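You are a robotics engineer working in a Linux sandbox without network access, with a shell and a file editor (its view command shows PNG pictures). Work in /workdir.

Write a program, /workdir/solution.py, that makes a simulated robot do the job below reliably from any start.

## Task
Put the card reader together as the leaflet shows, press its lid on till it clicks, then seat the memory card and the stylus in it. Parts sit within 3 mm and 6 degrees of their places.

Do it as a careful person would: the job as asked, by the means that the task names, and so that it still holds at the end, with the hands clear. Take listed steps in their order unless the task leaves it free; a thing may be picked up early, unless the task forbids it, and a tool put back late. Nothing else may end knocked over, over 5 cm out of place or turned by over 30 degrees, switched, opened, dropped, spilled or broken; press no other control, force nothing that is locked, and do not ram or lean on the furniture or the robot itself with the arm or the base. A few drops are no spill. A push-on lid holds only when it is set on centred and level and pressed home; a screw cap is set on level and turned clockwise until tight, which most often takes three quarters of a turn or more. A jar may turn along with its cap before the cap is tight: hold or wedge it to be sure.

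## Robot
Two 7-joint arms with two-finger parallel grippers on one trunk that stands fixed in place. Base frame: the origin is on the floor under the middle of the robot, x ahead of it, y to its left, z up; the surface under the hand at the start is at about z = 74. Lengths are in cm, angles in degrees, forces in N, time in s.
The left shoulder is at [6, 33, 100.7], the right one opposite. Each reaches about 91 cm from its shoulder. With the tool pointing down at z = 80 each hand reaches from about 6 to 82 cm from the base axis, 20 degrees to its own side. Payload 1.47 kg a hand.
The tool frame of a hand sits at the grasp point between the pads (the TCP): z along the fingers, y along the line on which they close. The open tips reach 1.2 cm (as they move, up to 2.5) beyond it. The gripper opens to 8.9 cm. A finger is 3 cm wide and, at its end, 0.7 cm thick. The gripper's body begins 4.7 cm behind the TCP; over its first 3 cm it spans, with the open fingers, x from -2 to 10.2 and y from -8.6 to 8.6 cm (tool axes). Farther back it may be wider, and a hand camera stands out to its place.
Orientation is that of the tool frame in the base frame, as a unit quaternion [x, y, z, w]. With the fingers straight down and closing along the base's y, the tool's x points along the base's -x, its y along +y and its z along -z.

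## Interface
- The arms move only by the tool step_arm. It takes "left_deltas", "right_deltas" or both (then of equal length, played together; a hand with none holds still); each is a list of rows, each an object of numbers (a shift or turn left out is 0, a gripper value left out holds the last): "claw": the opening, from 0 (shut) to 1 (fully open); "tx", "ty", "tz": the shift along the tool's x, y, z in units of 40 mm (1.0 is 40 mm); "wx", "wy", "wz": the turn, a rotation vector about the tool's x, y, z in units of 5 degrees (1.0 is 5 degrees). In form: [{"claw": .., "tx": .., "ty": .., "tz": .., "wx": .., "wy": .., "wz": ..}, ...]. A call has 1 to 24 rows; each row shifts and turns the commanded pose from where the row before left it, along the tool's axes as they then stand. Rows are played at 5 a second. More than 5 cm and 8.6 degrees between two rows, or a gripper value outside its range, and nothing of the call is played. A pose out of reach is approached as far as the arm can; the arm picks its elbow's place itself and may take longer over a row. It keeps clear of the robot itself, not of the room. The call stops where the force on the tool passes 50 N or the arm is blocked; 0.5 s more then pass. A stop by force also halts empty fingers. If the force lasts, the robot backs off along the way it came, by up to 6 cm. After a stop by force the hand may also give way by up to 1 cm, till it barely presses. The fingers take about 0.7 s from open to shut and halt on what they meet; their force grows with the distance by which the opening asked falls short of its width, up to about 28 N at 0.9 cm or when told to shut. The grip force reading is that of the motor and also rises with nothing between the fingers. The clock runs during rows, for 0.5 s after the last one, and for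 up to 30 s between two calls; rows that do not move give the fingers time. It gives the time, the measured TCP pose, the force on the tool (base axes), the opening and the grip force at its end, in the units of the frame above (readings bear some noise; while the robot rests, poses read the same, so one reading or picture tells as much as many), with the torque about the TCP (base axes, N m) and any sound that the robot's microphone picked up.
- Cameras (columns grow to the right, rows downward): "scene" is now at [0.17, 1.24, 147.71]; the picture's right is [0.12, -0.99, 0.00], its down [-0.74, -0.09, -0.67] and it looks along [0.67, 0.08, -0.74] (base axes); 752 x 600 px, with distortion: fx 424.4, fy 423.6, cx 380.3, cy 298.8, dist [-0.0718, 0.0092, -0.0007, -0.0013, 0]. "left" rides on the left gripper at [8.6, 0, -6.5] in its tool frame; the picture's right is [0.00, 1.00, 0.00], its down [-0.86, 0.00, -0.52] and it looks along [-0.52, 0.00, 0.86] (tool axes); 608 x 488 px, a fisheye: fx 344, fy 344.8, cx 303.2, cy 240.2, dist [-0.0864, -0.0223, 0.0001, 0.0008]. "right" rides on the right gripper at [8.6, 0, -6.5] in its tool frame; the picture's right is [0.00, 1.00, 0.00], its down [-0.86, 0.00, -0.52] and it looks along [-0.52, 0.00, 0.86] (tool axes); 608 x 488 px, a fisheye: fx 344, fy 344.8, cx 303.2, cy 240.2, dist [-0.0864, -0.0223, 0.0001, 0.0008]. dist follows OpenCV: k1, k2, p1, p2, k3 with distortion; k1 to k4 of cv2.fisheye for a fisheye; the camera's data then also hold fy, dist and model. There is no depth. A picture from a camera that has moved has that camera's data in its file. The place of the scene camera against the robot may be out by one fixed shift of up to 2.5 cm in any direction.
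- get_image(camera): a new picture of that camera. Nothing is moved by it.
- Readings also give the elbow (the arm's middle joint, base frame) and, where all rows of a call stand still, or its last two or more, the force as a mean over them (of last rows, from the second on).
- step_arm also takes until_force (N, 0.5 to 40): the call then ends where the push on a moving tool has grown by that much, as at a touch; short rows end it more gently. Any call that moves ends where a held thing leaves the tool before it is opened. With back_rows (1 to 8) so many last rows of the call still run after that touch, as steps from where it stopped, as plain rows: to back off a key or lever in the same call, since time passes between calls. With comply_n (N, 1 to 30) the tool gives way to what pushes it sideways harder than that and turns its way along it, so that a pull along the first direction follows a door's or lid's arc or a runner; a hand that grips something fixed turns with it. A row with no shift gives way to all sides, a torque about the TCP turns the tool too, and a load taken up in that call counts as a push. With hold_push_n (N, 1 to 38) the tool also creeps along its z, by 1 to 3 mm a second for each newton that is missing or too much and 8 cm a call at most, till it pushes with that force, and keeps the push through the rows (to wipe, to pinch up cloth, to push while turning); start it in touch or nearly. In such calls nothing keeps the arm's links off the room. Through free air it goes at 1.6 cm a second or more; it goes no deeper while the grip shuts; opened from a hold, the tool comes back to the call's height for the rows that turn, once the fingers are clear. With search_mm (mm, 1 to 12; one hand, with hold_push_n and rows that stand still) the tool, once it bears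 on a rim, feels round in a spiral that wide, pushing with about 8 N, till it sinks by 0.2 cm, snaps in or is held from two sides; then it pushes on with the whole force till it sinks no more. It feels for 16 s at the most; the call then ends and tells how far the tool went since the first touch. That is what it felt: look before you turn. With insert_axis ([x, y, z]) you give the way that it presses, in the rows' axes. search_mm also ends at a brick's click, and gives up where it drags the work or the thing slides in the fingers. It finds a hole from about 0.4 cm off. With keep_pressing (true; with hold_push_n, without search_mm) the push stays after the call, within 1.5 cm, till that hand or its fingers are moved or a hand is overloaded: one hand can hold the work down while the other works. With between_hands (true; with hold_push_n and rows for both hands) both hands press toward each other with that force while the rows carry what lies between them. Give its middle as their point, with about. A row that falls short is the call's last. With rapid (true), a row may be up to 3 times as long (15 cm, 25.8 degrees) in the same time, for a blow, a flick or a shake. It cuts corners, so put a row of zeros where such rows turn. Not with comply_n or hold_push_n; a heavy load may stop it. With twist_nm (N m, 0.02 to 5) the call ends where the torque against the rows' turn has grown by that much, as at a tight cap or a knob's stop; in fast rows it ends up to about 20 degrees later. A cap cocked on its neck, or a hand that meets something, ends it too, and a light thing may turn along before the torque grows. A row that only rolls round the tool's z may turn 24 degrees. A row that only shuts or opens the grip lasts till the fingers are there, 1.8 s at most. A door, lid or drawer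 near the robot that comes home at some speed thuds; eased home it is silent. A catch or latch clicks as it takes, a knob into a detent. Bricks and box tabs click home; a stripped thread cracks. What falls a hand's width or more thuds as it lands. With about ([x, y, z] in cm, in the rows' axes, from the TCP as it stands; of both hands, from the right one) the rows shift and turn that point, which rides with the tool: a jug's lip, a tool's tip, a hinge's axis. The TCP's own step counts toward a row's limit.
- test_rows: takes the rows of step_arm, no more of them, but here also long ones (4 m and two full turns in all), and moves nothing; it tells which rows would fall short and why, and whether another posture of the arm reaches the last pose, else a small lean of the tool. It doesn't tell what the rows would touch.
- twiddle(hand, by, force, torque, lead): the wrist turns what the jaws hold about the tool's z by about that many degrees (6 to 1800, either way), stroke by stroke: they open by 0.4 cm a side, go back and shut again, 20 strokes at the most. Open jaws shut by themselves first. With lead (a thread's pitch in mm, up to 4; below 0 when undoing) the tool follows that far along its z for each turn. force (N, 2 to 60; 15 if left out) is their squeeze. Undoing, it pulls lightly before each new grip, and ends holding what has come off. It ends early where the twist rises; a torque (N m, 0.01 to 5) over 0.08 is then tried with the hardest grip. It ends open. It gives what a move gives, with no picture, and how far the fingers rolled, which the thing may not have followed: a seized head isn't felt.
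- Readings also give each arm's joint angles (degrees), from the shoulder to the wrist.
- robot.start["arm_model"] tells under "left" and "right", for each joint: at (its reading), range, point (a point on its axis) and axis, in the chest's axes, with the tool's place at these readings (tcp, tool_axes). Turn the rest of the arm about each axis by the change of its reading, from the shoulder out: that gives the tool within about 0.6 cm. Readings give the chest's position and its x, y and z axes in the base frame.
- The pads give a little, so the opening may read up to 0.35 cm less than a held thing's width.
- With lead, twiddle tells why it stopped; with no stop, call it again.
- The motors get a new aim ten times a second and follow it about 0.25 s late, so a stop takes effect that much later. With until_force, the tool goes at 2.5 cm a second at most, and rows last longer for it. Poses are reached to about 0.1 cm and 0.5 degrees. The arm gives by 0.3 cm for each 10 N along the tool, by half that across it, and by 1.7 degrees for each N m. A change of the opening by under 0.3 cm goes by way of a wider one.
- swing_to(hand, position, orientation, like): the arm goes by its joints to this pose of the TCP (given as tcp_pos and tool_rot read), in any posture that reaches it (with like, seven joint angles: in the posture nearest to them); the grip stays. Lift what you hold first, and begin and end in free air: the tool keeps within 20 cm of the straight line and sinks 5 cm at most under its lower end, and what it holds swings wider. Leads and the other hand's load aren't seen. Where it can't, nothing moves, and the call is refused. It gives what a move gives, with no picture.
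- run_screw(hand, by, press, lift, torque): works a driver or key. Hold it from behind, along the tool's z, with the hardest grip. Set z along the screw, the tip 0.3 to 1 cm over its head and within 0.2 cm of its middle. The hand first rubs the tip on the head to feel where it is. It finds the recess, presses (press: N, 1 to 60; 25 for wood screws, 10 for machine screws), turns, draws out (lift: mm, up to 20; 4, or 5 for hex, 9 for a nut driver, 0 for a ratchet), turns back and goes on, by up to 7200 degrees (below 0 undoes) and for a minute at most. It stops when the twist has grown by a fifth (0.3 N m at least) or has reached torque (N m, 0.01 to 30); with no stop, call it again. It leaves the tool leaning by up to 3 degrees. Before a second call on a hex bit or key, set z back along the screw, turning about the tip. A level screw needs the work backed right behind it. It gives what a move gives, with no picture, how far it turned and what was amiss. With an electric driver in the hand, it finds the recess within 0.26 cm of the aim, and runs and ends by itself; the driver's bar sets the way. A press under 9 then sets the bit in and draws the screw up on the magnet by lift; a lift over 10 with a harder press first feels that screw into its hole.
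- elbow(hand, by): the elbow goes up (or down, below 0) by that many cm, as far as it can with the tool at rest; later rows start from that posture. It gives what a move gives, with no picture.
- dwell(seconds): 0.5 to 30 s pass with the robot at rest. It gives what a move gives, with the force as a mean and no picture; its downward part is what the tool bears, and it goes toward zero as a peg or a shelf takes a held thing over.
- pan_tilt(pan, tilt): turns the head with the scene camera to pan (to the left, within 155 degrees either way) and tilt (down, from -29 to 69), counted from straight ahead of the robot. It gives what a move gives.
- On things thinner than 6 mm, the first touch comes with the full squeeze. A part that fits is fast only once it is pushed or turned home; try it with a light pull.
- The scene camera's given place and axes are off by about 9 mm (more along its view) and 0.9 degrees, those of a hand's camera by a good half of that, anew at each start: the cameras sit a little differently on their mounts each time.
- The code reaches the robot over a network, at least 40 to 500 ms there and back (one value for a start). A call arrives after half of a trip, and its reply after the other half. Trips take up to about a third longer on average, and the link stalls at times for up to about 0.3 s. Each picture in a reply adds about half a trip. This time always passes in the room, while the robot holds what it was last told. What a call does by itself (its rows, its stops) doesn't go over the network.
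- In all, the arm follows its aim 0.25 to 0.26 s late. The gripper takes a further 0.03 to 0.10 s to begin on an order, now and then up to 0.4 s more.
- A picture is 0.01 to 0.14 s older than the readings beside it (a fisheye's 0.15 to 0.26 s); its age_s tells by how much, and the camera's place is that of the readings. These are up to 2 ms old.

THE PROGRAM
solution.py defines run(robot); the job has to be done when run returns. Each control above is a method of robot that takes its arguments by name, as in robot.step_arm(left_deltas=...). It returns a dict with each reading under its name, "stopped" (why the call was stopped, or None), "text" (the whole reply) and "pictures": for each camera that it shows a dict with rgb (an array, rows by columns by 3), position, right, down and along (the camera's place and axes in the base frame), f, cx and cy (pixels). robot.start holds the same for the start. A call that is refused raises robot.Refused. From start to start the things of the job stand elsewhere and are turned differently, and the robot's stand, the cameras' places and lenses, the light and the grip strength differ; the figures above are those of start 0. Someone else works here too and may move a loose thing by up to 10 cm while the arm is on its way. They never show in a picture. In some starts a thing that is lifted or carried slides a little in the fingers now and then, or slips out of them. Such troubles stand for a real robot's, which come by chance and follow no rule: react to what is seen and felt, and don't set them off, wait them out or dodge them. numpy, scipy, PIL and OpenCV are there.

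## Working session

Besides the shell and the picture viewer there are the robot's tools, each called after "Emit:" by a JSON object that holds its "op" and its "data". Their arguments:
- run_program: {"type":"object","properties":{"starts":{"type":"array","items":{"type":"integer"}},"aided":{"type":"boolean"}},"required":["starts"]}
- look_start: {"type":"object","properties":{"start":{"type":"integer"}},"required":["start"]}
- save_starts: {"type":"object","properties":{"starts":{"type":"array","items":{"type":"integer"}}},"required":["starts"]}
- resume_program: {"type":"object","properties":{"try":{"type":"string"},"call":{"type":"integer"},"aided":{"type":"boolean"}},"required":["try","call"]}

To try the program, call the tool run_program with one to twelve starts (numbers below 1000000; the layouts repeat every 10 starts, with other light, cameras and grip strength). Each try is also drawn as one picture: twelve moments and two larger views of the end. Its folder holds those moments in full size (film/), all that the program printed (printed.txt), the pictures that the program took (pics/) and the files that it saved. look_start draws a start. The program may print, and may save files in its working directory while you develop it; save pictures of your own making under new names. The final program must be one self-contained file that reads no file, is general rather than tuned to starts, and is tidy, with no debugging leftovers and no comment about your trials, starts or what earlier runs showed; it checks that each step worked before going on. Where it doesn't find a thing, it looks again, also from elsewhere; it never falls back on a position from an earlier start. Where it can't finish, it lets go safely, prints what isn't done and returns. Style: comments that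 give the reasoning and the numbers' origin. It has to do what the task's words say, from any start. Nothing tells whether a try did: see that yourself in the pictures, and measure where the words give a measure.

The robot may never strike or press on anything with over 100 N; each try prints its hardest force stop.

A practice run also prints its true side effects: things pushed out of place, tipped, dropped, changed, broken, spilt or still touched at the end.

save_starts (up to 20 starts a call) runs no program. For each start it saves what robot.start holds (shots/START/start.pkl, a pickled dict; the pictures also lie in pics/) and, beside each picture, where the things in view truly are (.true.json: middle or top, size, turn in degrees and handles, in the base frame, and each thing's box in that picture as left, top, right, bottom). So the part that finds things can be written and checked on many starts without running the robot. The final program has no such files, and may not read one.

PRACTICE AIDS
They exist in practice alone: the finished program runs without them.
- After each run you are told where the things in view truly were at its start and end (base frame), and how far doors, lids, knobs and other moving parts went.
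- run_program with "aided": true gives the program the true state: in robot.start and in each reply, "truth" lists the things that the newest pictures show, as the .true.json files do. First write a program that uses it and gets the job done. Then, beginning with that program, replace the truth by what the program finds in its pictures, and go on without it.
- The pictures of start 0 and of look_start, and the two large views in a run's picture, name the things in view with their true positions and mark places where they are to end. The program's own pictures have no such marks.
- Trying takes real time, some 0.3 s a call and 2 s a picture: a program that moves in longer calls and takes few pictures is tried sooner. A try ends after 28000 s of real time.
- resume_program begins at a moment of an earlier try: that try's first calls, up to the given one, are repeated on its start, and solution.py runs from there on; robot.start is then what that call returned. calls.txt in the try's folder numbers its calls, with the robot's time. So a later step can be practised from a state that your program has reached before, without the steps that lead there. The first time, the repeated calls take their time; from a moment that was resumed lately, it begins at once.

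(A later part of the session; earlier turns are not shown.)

View /tmp/a.png

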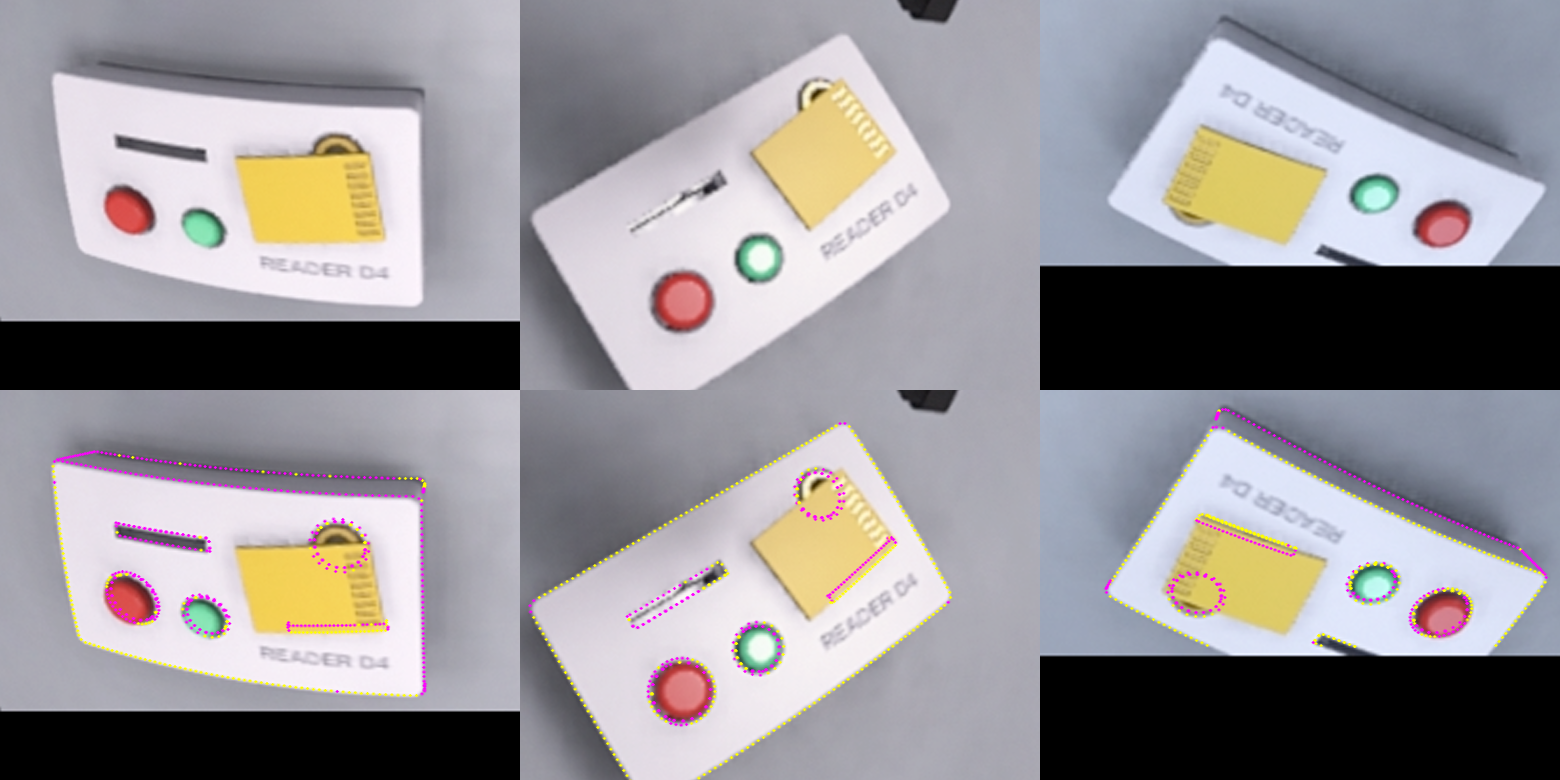

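```bash
cd /workdir && wc -l src/*.py && cat src/35_finding.py
```

```text
   213 src/10_geometry.py
   104 src/20_parts.py
    66 src/25_hand.py
   259 src/30_vision.py
   423 src/35_finding.py
   315 src/40_arm.py
   187 src/50_grasps.py
   211 src/60_cell.py
   616 src/70_job.py
  2394 total


# ---------------------------------------------------------------------------
# Finding things: blobs of the right colour say where, edges say how it lies.
# ---------------------------------------------------------------------------
FLAT = [3, 3, 0.01, 0.01, 0.01, 20]  # slack of a thing that rests on the table
ROUND = ('sleeve', 'button', 'pipe')
REVERSIBLE = ('sleeve', 'pipe')  # both ends are alike
HOLDERS = ('stand', 'rack', 'cradle', 'card holder')
# A right fit finds 0.5 to 0.9 of its edges, down to 0.3 under glare; a wrong one 0.1 to 0.35.
SURE, SEEN, GLIMPSED = 0.6, 0.42, 0.3

# Hue (degrees), saturation and brightness against the table, with a margin round
# what the parts show in light and shade.
LOOKS = {
    'battery': ((195, 240), (0.28, 1), (0.3, 9)),
    'board': ((95, 145), (0.17, 1), (0.3, 1.3)),
    'pipe': ((136, 165), (0.2, 1), (0.4, 9)),
    'button': ((-15, 9), (0.42, 1), (0.4, 9)),
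    'sleeve': ((29, 60), (0.25, 1), (0.3, 9)),
    'card': ((31, 60), (0.3, 1), (0.4, 9)),
    'stylus': ((-60, 300), (0, 0.45), (0, 0.42)),
    'lid': ((-60, 300), (0, 0.16), (1.27, 9)),
    'shell': ((-60, 300), (0, 0.2), (0.3, 0.8)),
    **dict.fromkeys(HOLDERS, ((9, 28), (0.3, 1), (0.25, 9))),
}

# The ways a thing can come to rest on the table, the likeliest first.
RESTS = {name: [np.eye(3)] for name in SHAPES}
RESTS.update({name: [np.eye(3), ry(90)] for name in ROUND})
RESTS['button'] += [rx(180)]
RESTS['battery'] += [rx(90), ry(90), rx(180), rx(-90), ry(-90)]
RESTS['card'] = [rx(-90), ry(90), rx(90), ry(-90)]
RESTS['stylus'] = [rx(90), rx(180), rx(-90)]
# Turns that leave a part the same.
SYMMETRIES = {name: [np.eye(4)] for name in SHAPES}
SYMMETRIES.update({name: [pose(rot=rz(a)) for a in range(0, 360, 15)] for name in ROUND})
# Ways to stand that need something to lean on.
PROPPED = {'card': [np.eye(3)], 'stylus': [np.eye(3)] + [rx(90) @ rz(a) for a in (45, 90, 135)]}


def resting(name, rot, xy):
    """The pose in which a thing, so turned, rests on the table with its middle at xy."""
    shape = SHAPES[name]
    centre = rot @ shape.centre
    return pose([xy[0] - centre[0], xy[1] - centre[1], TABLE - (shape.corners @ rot[2]).min()], rot)


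def centre_of(name, p):
    return apply(p, SHAPES[name].centre)


def end_over_end(name, p):
    return p @ pose(2 * SHAPES[name].centre, rx(180))


def laid_flat(name, p):
    """The pose at rest on the table that is within the error of measurement of p, or None."""
    rot, centre = p[:3, :3], centre_of(name, p)
    if name in ROUND and abs(rot[2, 2]) < 0.5:  # on its side, any side is as good as another
        rot = rot @ rz(heading(-rot[2]))
    for rest, turn in itertools.product(RESTS[name], SYMMETRIES[name]):
        top = rot @ turn[:3, :3] @ rest[2]
        flat = resting(name, least_turn(top, UP) @ rot, centre)
        tolerance = max(6, 18 / SHAPES[name].radius)  # for small things, 3 mm at their ends
        if angle_between(top, UP) < tolerance and centre[2] - centre_of(name, flat)[2] < 0.3:
            return flat
    return None


def scene_of(things, without=()):
    return [(SHAPES[name], p) for name, p in things.items() if name not in without]


def within_work_area(points):
    """Ahead of the robot, and not much beyond the reach of its hands."""
    x, y = points[..., 0], points[..., 1]
    return (x > 25) & (np.abs(y) < 58) & (np.hypot(x, y) < 95)


def grid(reach_x, reach_y, step, heights=(0.0,)):
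    """Points round the origin, in level layers."""
    x, y = (np.arange(-round(r / step), round(r / step) + 1) * step for r in (reach_x, reach_y))
    return np.stack(np.meshgrid(x, y, heights), -1).reshape(-1, 3)


def shift_scores(view, shape, p, shifts, others=(), gap=2.0):
    """For each shift of a pose, the share of the shape's edges that the picture bears out."""
    outline = Outline(view, shape, p, others, most=110)
    if len(outline.points) < 10:
        return np.zeros(len(shifts))
    uv = view.project(apply(p, outline.points) + shifts[:, None])
    step = (view.sample(uv + gap * outline.across, view.tones)
            - view.sample(uv - gap * outline.across, view.tones))
    share = outline.response(step) / (0.1 + 0.5 * outline.expected)
    return (np.clip(share, -0.3, 1) * view.inside(uv)).mean(1)


def best_pose(views, shape, poses, shifts, others=(), gap=2.0, toll=0.0):
    """The best score among all these poses and shifts, and that pose.

    toll is taken off the score for each cm from the first pose, which wins a near tie so.
    """
    best = (-np.inf, None)
    for p in poses:
        scores = np.mean([shift_scores(v, shape, p, shifts, others, gap) for v in views], 0)
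        scores -= toll * (norm(shifts, 1) + shape.apart(p, poses[0]))
        if scores.max() > best[0]:
            best = (scores.max(), shifted(p, shifts[scores.argmax()]))
    return best


def blobs(view, name, things):
    """Patches of a thing's colour that no known thing explains: place and area (cm2) of each."""
    smooth = cv2.blur(view.image, (2, 2))
    hue, saturation, value = cv2.split(cv2.cvtColor(smooth, cv2.COLOR_RGB2HSV))
    if name == 'shell':  # grey on grey: it is only darker than the table right beside it
        around = cv2.medianBlur(np.clip(100 * value, 1, 255).astype(np.uint8), 121)
        value = 100 * value / around
    mask = np.ones(hue.shape, bool)
    for channel, (low, high) in zip(((hue + 60) % 360 - 60, saturation, value), LOOKS[name]):
        mask &= (channel >= low) & (channel <= high)
    uv = np.argwhere(mask)[:, ::-1].astype(float)
    uv = uv[view.inside(uv, 8)]
    uv = uv[within_work_area(view.on_level(uv, TABLE + 1))]
    _, expected, which = look_through(view, scene_of(things, [name]) + view.hand, view.rays(uv))
    fresh = which < 0
    if name not in HOLDERS + ('shell',):
        # A part may lie in front of a known thing, where the colour is more like the part's.
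        seen = view.tones[uv[:, 1].astype(int), uv[:, 0].astype(int)]
        own = tones(0.8 * np.array(SHAPES[name].solids[-(name == 'stylus')].colour))
        theirs = np.nan_to_num(tones(expected))
        odd = [norm((seen - tone) * [0.5, 1, 1], 1) for tone in (own, theirs)]
        plain = np.flatnonzero([other != 'leaflet' for other in things if other != name])
        fresh |= (odd[0] < odd[1]) & np.isin(which, plain)
    u, v = uv[fresh].astype(int).T
    mask = np.zeros(hue.shape, np.uint8)
    mask[v, u] = 1
    mask = cv2.morphologyEx(mask, cv2.MORPH_CLOSE, np.ones((9, 9) if name == 'shell' else (3, 3)))
    mask = cv2.morphologyEx(mask, cv2.MORPH_OPEN, np.ones((5, 5) if name == 'stylus' else (3, 3)))
    _, _, stats, middles = cv2.connectedComponentsWithStats(mask)
    found = []
    for area, uv in zip(stats[1:, cv2.CC_STAT_AREA], middles[1:]):
        at = view.on_level(uv, TABLE + 1)
        found.append((uv, area * (norm(at - view.eye) / view.focal[0]) ** 2))
    return found


def sharpest(views, point, things, name, count=3):
    """The views that see a point from nearest, with nothing but low things in the way."""
    tall = [(SHAPES[n], things[n]) for n in ('leaflet', 'stand') if n in things and n != name]

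    def distance(view):
        to = point - view.eye
        around = unit(to + grid(1, 1, 1) * min(SHAPES[name].radius, 3))
        hidden = look_through(view, tall + view.hand, around)[0] < norm(to) - 1
        hidden |= ~view.inside(view.project(view.eye + around), 10)
        return norm(to) * (1 + 2 * hidden.mean()) if hidden.mean() < 0.7 else np.inf

    ranked = sorted((distance(v), i) for i, v in enumerate(views))
    return [views[i] for d, i in ranked[:count] if d < 1.8 * ranked[0][0]]


def measure(name, p, views, things, reaches=(5, 3, 2, 1.5)):
    """Fits a thing freely; if it turns out to rest on the table, again as resting on it."""
    shape, others = SHAPES[name], scene_of(things, [name])
    guess = Guess(shape, p, [1, 1, 0.5, 8, 8, 10] if len(views) > 1 else [1, 1, 0.1, 2, 2, 10])
    fit([guess], views, reaches, others)
    in_shell = name in SEATS and 'shell' in things and (
        np.abs(apply(inverse(things['shell']), guess.centre)[:2]) < [4.5, 2.5]).all()
    if not in_shell and laid_flat(name, guess.pose) is not None:
        flat = Guess(shape, laid_flat(name, guess.pose), FLAT)
        fit([flat], views, reaches[1:], others)
        if flat.agreement > 0.85 * guess.agreement or flat.centre[2] > guess.centre[2] + 0.1:
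            guess = flat
    sunk = TABLE - apply(guess.pose, shape.corners)[:, 2].min()
    guess.agreement *= np.clip(1.3 - sunk, 0, 1)  # by more than 3 mm, that can't be so
    return guess


def measure_with_marks(name, p, views, things, reaches=(5, 3, 2, 1.5)):
    """Measures a thing and puts it the right way round."""
    guess = measure(name, p, views, things, reaches)
    p = right_way_round(name, guess.pose, views, scene_of(things, [name]))
    if name == 'card' and not np.allclose(p, guess.pose):  # the label's edges are part of its fit
        return measure(name, p, views, things, reaches)
    guess.pose = p
    return guess


def right_way_round(name, p, views, others):
    """Of two poses with the same outline, the one that the marks on the part bear out."""
    if name in REVERSIBLE:
        return p if p[2, 2] >= 0 else end_over_end(name, p)
    test = {'battery': with_print_on_top, 'button': with_bore_at_foot, 'card': with_label_in_front,
            'stylus': with_screws_behind}
    return test[name](p, views, others) if name in test else p


def in_plain_sight(view, points, others):
    """Which of these points nothing hides from a view, apart from the thing that they are on."""
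    points = points.reshape(-1, 3)
    to = points - view.eye
    clear = look_through(view, others + view.hand, unit(to))[0] > norm(to, 1)
    return clear & view.inside(view.project(points))


def likeliest_turn(name, p, merit):
    """Of the four poses of a block that have one outline, the one with the greatest merit."""
    turns = [p, yawed(p, 180)]
    turns += [end_over_end(name, q) for q in turns]
    # Where the pictures tell nothing, it stays as it was, or at least the same end up.
    return turns[np.argmax([merit(q) + bonus for q, bonus in zip(turns, (0.03, 0.02, 0, 0))])]


def with_print_on_top(p, views, others):
    """The battery's pose, with its print on top and reading the same way as the lid's."""
    # The strokes of "3.7 V", in half millimetres.
    strokes = ([(2, 10), (5, 11), (7, 10), (6, 7), (8, 5), (5, 3), (2, 4)], [(10, 4), (11, 3)],
               [(13, 11), (19, 11), (15, 3)], [(24, 11), (28, 3), (32, 11)])
    text = cv2.polylines(np.zeros((15, 35), np.float32), [np.array(s) for s in strokes], False, 1)
    text = cv2.GaussianBlur(text, (0, 0), 1.2)

    def merit(q):
        total, face = 0.0, apply(q, grid(1.0, 0.55, 0.05, [1.8])).reshape(23, 41, 3)
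        for view in views:
            facing = view.facing(face[11, 20], q[:3, 2])
            if facing > 0.35 and in_plain_sight(view, face[::11, ::5], others).all():
                red = view.colours_at(face)[..., 0].copy()
                # The print correlates by 0.6 to 0.9 (0.15 less if reversed), a bare face by 0.2.
                likeness = cv2.matchTemplate(red, text, cv2.TM_CCOEFF_NORMED).max()
                total += facing ** 2 * (likeness - 0.4)
        return total

    return likeliest_turn('battery', p, merit)


def with_screws_behind(p, views, others):
    """The stylus's pose, with the screws of its head behind and the print on its top in front."""
    vote = 0.0
    corners = [apply(p, grid(0.36, 0.2, 0.04) + [0.52 * s, 0.72 * s, 6.9]) for s in (-1, 1)]
    for view in views:
        facing = view.facing(corners[0].mean(0), p[:3, 2])
        if facing > 0.33 and in_plain_sight(view, np.array(corners)[:, ::8], others).all():
            # The corner with the white print varies 2 to 10 times as much as a bare one.
            spread = [np.ptp(np.percentile(view.colours_at(corner).mean(-1), (15, 85)))
                      for corner in corners]
            vote += facing * np.log((spread[0] + 0.03) / (spread[1] + 0.03))
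    x, z = np.meshgrid(np.linspace(-1, 1, 41), np.linspace(5.75, 6.75, 21))
    screws = np.hypot(np.abs(x) - 0.7, z - 6.45) < 0.24
    for view, side in itertools.product(views, (1, -1)):
        face = apply(p, np.stack([x, np.full_like(x, side), z], -1))
        facing = view.facing(face[10, 20], side * p[:3, 1])
        near = norm(view.eye - face[10, 20]) < 27  # farther off, a screw is under 6 pixels wide
        if facing > 0.6 and near and in_plain_sight(view, face[::5, ::5], others).all():
            light = np.log(view.colours_at(face).mean(-1) + 0.05)
            light -= np.median(light, 0)  # takes out the seam, which runs up the face
            marks = (cv2.GaussianBlur(light, (0, 0), 1) - cv2.GaussianBlur(light, (0, 0), 4)) ** 2
            # Screws stand out against the rest of the face by a factor of 3 to 9, grain by under 2.
            ratio = np.sqrt(marks[screws].mean() / (np.median(marks) + 1e-4))
            vote += side * facing * np.log(ratio / 2.1)
    return p if vote > -0.3 else yawed(p, 180)


def with_bore_at_foot(p, views, others):
    """The button's pose, with its bore, and the seam 5.5 mm from that end, at its foot."""
    def unevenness(q):
        end = apply(q, grid(0.27, 0.27, 0.045, [2.2]))
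        light = [view.colours_at(end)[..., 0] for view in views
                 if view.facing(q[:3, 3], q[:3, 2]) > 0.5
                 and in_plain_sight(view, end[::6], others).all()]
        return min((patch.std() / patch.mean() for patch in light), default=0)

    def seam(q):
        strength = []
        for view in views:
            eye = apply(inverse(q), view.eye)
            around = np.radians(heading(eye) + np.linspace(-45, 45, 19))
            z, around = np.meshgrid(np.linspace(0.3, 0.8, 21), around, indexing='ij')
            points = apply(q, np.stack([0.64 * np.cos(around), 0.64 * np.sin(around), z], -1))
            seen = in_plain_sight(view, points[10], others)
            if seen.mean() > 0.5:
                light = view.colours_at(points)[:, seen, 0]
                # A line 1 mm darker or lighter than both its sides, within 1.5 mm of its place.
                ridge = 2 * light[4:-4] - light[:-8] - light[8:]
                strength.append(np.abs(ridge / light[4:-4]).mean(1).max() / norm(eye))
        return sum(strength)

    other = end_over_end('button', p)
    if abs(p[2, 2]) < 0.7:
        return other if seam(other) > 1.1 * seam(p) else p
    upright, upside_down = sorted((p, other), key=lambda q: -q[2, 2])
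    # The plain end is even within 3 %; with the bore in it, it varies by about 10 %.
    return upside_down if unevenness(upright) > 0.065 else upright


def with_label_in_front(p, views, others):
    """The card's pose, with its label at the top in front and its contacts at the foot behind."""
    x, z = np.meshgrid(np.linspace(-0.85, 0.85, 35), np.linspace(0.25, 0.6, 4))

    def merit(q):
        total = 0.0
        for view in views:
            facing = view.facing(centre_of('card', q), q[:3, 1])
            ends = [apply(q, np.stack([x, np.full_like(x, 0.1 * np.sign(facing)), h], -1))
                    for h in (z, 3.2 - z)]
            seen = [in_plain_sight(view, end[:, ::4], others).mean() for end in ends]
            foot, top = (view.colours_at(end) for end in ends)
            if facing < -0.2 and seen[1] > 0.9:
                # The share of yellow is about 0.7 on the bare card and 0.1 on the label.
                total -= facing * (0.4 - np.median(tones(top)[..., 2]))
            elif facing > 0.5 and min(seen) > 0.9:
                stripes = [np.diff(tones(end)[..., 0], axis=1).std() for end in (foot, top)]
                total += facing * 0.1 * np.clip(np.log(stripes[0] / stripes[1]), -1, 1)
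        return total

    return likeliest_turn('card', p, merit)


def identify(name, view, uv, views, things):
    """The best fit of a thing to a blob, over all the ways in which it may lie there."""
    shape, others = SHAPES[name], scene_of(things, [name])
    views = sharpest(views, view.on_level(uv, TABLE + 1), things, name)
    leeway = 0.25 + 0.35 * shape.radius
    starts = []
    # Of two rests with the same outline, one will do: the marks tell them apart afterwards.
    distinct = {'stylus': 2, 'battery': 3, 'button': 2, 'card': 2}.get(name)
    for rest in RESTS[name][:distinct] + PROPPED.get(name, []):
        # Turn in steps that move the thing's ends by half a centimetre.
        yaws = np.arange(0, 360, min(30, np.degrees(0.5 / shape.radius)))
        if name in HOLDERS or name == 'battery' or name in ROUND:
            yaws = yaws[yaws < (1 if name in ROUND and abs(rest[2, 2]) > 0.5 else 180)]
        # The stylus's blob is its head.
        mark = [0, 0, 5.7] if name == 'stylus' else shape.centre
        poses = [resting(name, rz(yaw) @ rest, [0, 0]) for yaw in yaws]
        poses = [shifted(p, view.on_level(uv, apply(p, mark)[2]) - apply(p, mark)) for p in poses]
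        starts.append(best_pose([view], shape, poses, grid(leeway, leeway, 0.22), others))
    fits = []
    for score, p in starts:
        if score < 0.75 * max(s for s, _ in starts) or not views:
            continue
        if name not in HOLDERS:
            # It may lie on something: try it higher up along the line of sight, and tipped.
            ray = view.eye - centre_of(name, p)
            higher = np.outer(np.arange(0, 4, 0.15), ray / ray[2])
            p = climb(name, best_pose(views, shape, [p], higher, others)[1], views, others)
        fits.append(discounted(measure_with_marks(name, p, views, things)))
    return max(fits, key=lambda g: g.agreement, default=None)


def discounted(guess):
    """A few edge points may all agree by chance; a part in plain sight shows 100 or more."""
    guess.agreement *= min(guess.in_sight / 100, 1)
    return guess


def climb(name, p, views, others):
    """Tips and shifts a pose step by step, for as long as the pictures bear it out better."""
    turns = np.radians(np.vstack([grid(11, 11, 11), 11 * UP, -11 * UP]))
    nearby = grid(0.4, 0.4, 0.2, (-0.25, 0, 0.25, 0.5))
    best = -np.inf
    for _ in range(5):
        tipped = [nudged(p, np.r_[0, 0, 0, turn], centre_of(name, p)) for turn in turns]
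        score, q = best_pose(views, SHAPES[name], tipped, nearby, others)
        if score < best + 0.01:
            break
        best, p = score, q
    return p


# Area in cm2 of each thing's blob as the hands see it from above and aslant.
AREAS = {'battery': 8, 'board': 14, 'pipe': 2.3, 'button': 3, 'sleeve': 2.6, 'card': 3, 'stylus': 7,
         'lid': 55, 'shell': 45, 'stand': 30, 'rack': 28, 'card holder': 10, 'cradle': 15}


def find(name, views, things):
    """Looks for a thing all over these views. Returns its best fit, or None."""
    if name == 'card' and 'card holder' in things:  # the likeliest place first
        p = with_label_in_front(raised(things['card holder'], 0.4), views, scene_of(things, [name]))
        near = sharpest(views, centre_of(name, p), things, name)
        guess = discounted(measure(name, p, near, things)) if near else None
        if guess and guess.agreement > 0.52:
            return guess
    leads = []
    for view in views:
        for uv, area in blobs(view, name, things):
            odd = abs(np.log(area / AREAS[name]))
            if odd < 1.5:
                distance = norm(view.on_level(uv, TABLE + 1) - view.eye)
                leads.append((odd + distance / 20, view, uv))
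    fits, tried = [], []
    for _, view, uv in sorted(leads, key=lambda lead: lead[0]):
        at = view.on_level(uv, TABLE + 1)
        if len(tried) < 6 and sum(norm(at - other) < 3 for other in tried) < 2:
            tried.append(at)
            guess = identify(name, view, uv, views, things)
            if guess is not None and guess.agreement > GLIMPSED:
                fits.append(guess)
                if guess.agreement > (0.7 if name in ROUND else 0.52):
                    break
    return max(fits, key=lambda g: g.agreement, default=None)


def find_leaflet(view):
    """The leaflet's pose from the scene picture; it stands behind the parts, facing the robot."""
    # Its print, up to 30 pixels wide here, is painted over so that only the outline is left.
    view.show(cv2.morphologyEx(cv2.blur(view.image, (3, 3)), cv2.MORPH_CLOSE, np.ones((31, 31))))
    shape, poses = SHAPES['leaflet'], [pose([80, 0, TABLE], rz(yaw)) for yaw in range(-144, -30, 6)]
    p = best_pose([view], shape, poses, grid(30, 44, 2.0), gap=7)[1]
    # The camera's height may be 3 cm out, so the sheet's size tells its distance, not its foot.
    shifts = grid(14, 6, 0.8, np.arange(-4, 4.1, 0.8))
    score, p = best_pose([view], shape, [yawed(p, a) for a in range(-6, 7, 2)], shifts, gap=3)
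    return raised(p, TABLE - p[2, 3]) if score > 0.3 else None


def refine_leaflet(p, views):
    """The scene camera's place may be 2.5 cm out; the hands' pictures tell better."""
    shape, guesses = SHAPES['leaflet'], []
    for turn in range(-8, 9, 2):
        start = best_pose(views, shape, [yawed(p, turn)], grid(7, 7, 0.4), gap=4, toll=0.003)[1]
        guesses.append(Guess(shape, start, FLAT))
        fit(guesses[-1:], views, (10, 6, 3, 2), most=200)
    return max(guesses, key=lambda guess: guess.agreement).pose
```

```bash
cd /workdir && cat src/60_cell.py
```

```text
# ---------------------------------------------------------------------------
# Keeping track of the things on the table
# ---------------------------------------------------------------------------
# Things that are easy to tell come first; what they cover is not searched for the rest.
SEARCH_ORDER = HOLDERS + ('lid', 'battery', 'board', 'button', 'pipe', 'card', 'sleeve', 'stylus',
                          'shell')
# Table points for the two hands to look at; a picture from 24 cm covers about 40 by 30 cm.
SURVEY = [(48, 32), (48, 8), (72, 10), (72, 34), (48, -28), (50, -6), (74, -6), (74, -28)]
CLOSER_SURVEY = [(36, 20), (60, 22), (60, 46), (82, 22), (84, 4), (36, -16), (62, -16), (60, -42),
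                 (84, -18)]
SPOTS = grid(9, 24, 1.0) + [49, 0, TABLE]  # to put things down on, in reach of both hands
AROUND = [(3, 6), (-7, 0), (3, -6)]  # seen from three sides, a thing seldom glares in more than one


def nearest_alike(name, p, like):
    """Of the poses that look the same as p, the one that is turned least against another."""
    if name in REVERSIBLE and p[:3, 2] @ like[:3, 2] < 0:
        p = end_over_end(name, p)
    if name in ROUND:
        return pose(p[:3, 3], least_turn(like[:3, 2], p[:3, 2]) @ like[:3, :3])
    return p


class Cell:
    """The two arms and what is known of the table."""

    def __init__(self, robot):
        self.robot = robot
        self.arms = [Arm(robot, 'left'), Arm(robot, 'right')]
        self.things = {}  # the pose of each thing, as last seen
        self.lost = set(SEARCH_ORDER)  # things whose pose is unknown or no longer to be trusted
        self.seated = []  # the parts of the reader so far
        self.vain_searches = collections.Counter()
        self.surveyed = False

    def other(self, arm):
        return self.arms[1 - self.arms.index(arm)]

    def standing(self, *without):
        """The things that are not in a hand."""
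        held = tuple(arm.load[0] for arm in self.arms if arm.load)
        return {name: p for name, p in self.things.items() if name not in without + held}

    def relief(self, *without):
        return Relief(self.standing(*without))

    def park(self, arm):
        """Out to the side and up, clear of the other arm and of the scene camera's view."""
        if norm(arm.aim[:3, 3] - arm.home[:3, 3]) > 4:
            arm.travel(arm.home, self.relief())
            if abs(arm.joints[2]) > 20 and not arm.load:
                arm.swing_home()

    def look_at(self, point, distance=24):
        """A picture of a table point, by the nearer empty hand and as much from above as may be."""
        point = np.array([point[0], point[1], TABLE])
        arm = min((arm for arm in self.arms if not arm.load), key=lambda a: -a.sign * point[1])
        self.park(self.other(arm))
        outward = unit(np.cross(point - arm.shoulder, UP))
        tools, costs = [], []
        for yaw, slope in itertools.product(range(0, 360, 30), range(0, 61, 10)):
            ray = spin(slope * outward) @ -UP
            rot = least_turn(attitude(yaw) @ FREE_SIGHT, ray) @ attitude(yaw)
            tools.append(pose(point - distance * ray - rot @ arm.camera_on_tool[:3, 3], rot))
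            costs.append((slope / 20) ** 2 + abs(wrap(yaw - yaw_and_lean(arm.aim)[0])) / 200)
        tools, relief = np.array(tools), self.relief()
        costs += strain(arm.shoulder, tools)
        costs[relief.room(relief.wide, tools, arm.points(FULL_OPENING) * 1.1) < 3] = np.inf
        if not np.isfinite(costs.min()):
            return []
        arm.travel(tools[costs.argmin()], relief, FULL_OPENING)
        return [arm.look()]

    def survey(self):
        """The first look round: the leaflet to keep clear of, the cameras' seats, the parts."""
        for arm in self.arms:
            self.park(arm)
        scene = self.robot.get_image(camera='scene')['pictures']['scene']
        leaflet = find_leaflet(View(scene, Mount()))
        if leaflet is not None:  # this camera sets it up to 4.5 cm too far back
            self.things['leaflet'] = leaflet @ pose([0, -3.5, 0])
        views = [view for point in SURVEY for view in self.look_at(point)]
        for arm in self.arms:
            calibrate([view for view in views if view.mount is arm.mount])
        if leaflet is not None:
            self.things['leaflet'] = refine_leaflet(leaflet, views)
        self.review(views)
        recalibrate(views, self.things)
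        self.review(views)
        self.surveyed = True

    def search(self, name):
        """Looks for a thing where it was last seen or glimpsed, then all over the table."""
        views = []
        for points, distance in (([], 0), (SURVEY, 24), (CLOSER_SURVEY, 20)):
            if points:
                views += [view for point in points for view in self.look_at(point, distance)]
                self.review(views)
            if name in self.lost and name in self.things:
                middle = centre_of(name, self.things[name])[:2]
                close = [view for aside in AROUND for view in self.look_at(middle + aside, 20)]
                self.review(close)
                views += close
            if name not in self.lost:
                return
        self.vain_searches[name] += 1
        if name not in self.seated:
            self.things.pop(name, None)
        raise Trouble(f'the {name} is nowhere to be seen')

    def review(self, views):
        """Looks in new pictures for the lost things, and checks the known parts against them."""
        lost = set(self.lost)
        self.find_again(lost, views)  # first, since one of them may now hide a known part
        if self.seated:
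            self.follow_reader(views)
        for name in STEPS:
            if name in self.standing(*lost):
                self.check(name, views)
        self.find_again(self.lost - lost, views)

    def find_again(self, names, views):
        for name in SEARCH_ORDER:
            if name in names and name not in self.seated:
                guess = find(name, views, self.standing(*self.lost))
                if guess and guess.agreement > SEEN:
                    self.lost.discard(name)
                if guess and (name in STEPS or name not in self.lost):
                    self.things[name] = guess.pose  # of a part, even a glimpse tells where to look

    def check(self, name, views):
        """Measures a part again, if it is in sight, and notes whether it has left its place."""
        near = sharpest(views, centre_of(name, self.things[name]), self.things, name, 2)
        followed = name in self.seated and name in ('shell', self.landmark())
        if not near or followed or self.covered(name):
            return
        guess = measure(name, self.things[name], near, self.standing())
        if name in self.seated:  # so little of it shows that a free fit may wander
            seat = nearest_alike(name, self.seat(name), self.things[name])
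            in_seat = Guess(SHAPES[name], seat, [0.15, 0.15, 0.15, 1.5, 1.5, 1.5])
            fit([in_seat], near, (4, 2, 1.5), scene_of(self.standing(name)))
            guess = in_seat if in_seat.agreement > min(SURE, guess.agreement - 0.12) else guess
        if guess.in_sight < 30:
            return
        if guess.agreement > SEEN:
            self.things[name] = guess.pose
        elif guess.agreement < GLIMPSED:
            self.lost.add(name)
        if name in self.seated and (name in self.lost or not self.in_seat(name, slack=2)):
            self.seated.remove(name)

    def covered(self, name):
        """Whether this is a part of the reader with the lid over it, even if askew."""
        if name not in self.seated or STEPS.index(name) >= STEPS.index('lid'):
            return False
        return 'lid' in self.standing(*self.lost - {*self.seated}) and self.misfit('lid')[0] < 6.5

    def landmark(self):
        """The part by which the reader is best told."""
        return next((name for name in ('lid', 'board', 'shell') if name in self.seated), None)

    def move_reader(self, name, p):
        """Takes all of the reader along to a new pose of one of its parts, flat on the table."""
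        was = self.things[name]
        turn = rz(heading(p[:3, 0]) - heading(was[:3, 0]))
        change = pose([*p[:2, 3], was[2, 3]], turn) @ pose(-was[:3, 3])
        for part in self.seated:
            self.things[part] = change @ self.things[part]

    def follow_reader(self, views):
        """Finds the reader again, should it have been pushed."""
        name = self.landmark()
        if self.covered(name):
            return self.lost.discard(name)
        near = sharpest(views, centre_of(name, self.things[name]), self.things, name, 2)
        guess = measure(name, self.things[name], near, self.standing()) if near else None
        if guess and guess.agreement < SEEN + 0.1 or name in self.lost:
            self.lost.add(name)
            guess = find(name, views, self.standing(*self.seated, *self.lost))
        if guess and guess.agreement > SEEN:
            self.move_reader(name, guess.pose)
            self.lost.discard(name)
        return None

    def seat(self, name):
        host, at, _ = SEATS[name]
        return pose(apply(self.things[host], at), rz(heading(self.things[host][:3, 0])))

    def misfit(self, name):
        """How far a part is from its seat: sideways, upward (cm), tilted, turned (degrees)."""
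        p = self.things[name]
        off = inverse(nearest_alike(name, self.seat(name), p)) @ p
        shift = centre_of(name, off) - SHAPES[name].centre
        return norm(shift[:2]), shift[2], angle_between(off[:3, 2], UP), abs(heading(off[:3, 0]))

    def in_seat(self, name, slack=1):
        """Within two thirds of the task's 3 mm; parts lean in their play by nearly 6 degrees."""
        return (np.abs(self.misfit(name)) < slack * np.array([0.2, 0.2, 6, 4.5])).all()

    def spot_costs(self, wish, room, name):
        """How far each of the SPOTS is from a wish; more, if it hasn't that much room round it."""
        lack = np.maximum(room - self.room_round(SPOTS, name), 0)
        return norm(SPOTS[:, :2] - wish[:2], 1) + 4 * lack

    def room_round(self, spots, *without):
        """How far it is from each spot to the nearest thing, seen from above."""
        scene = scene_of(self.standing(*without))
        points = np.vstack([apply(p, shape.points[::5]) for shape, p in scene])
        return KDTree(points[:, :2]).query(spots[:, :2])[0]
```

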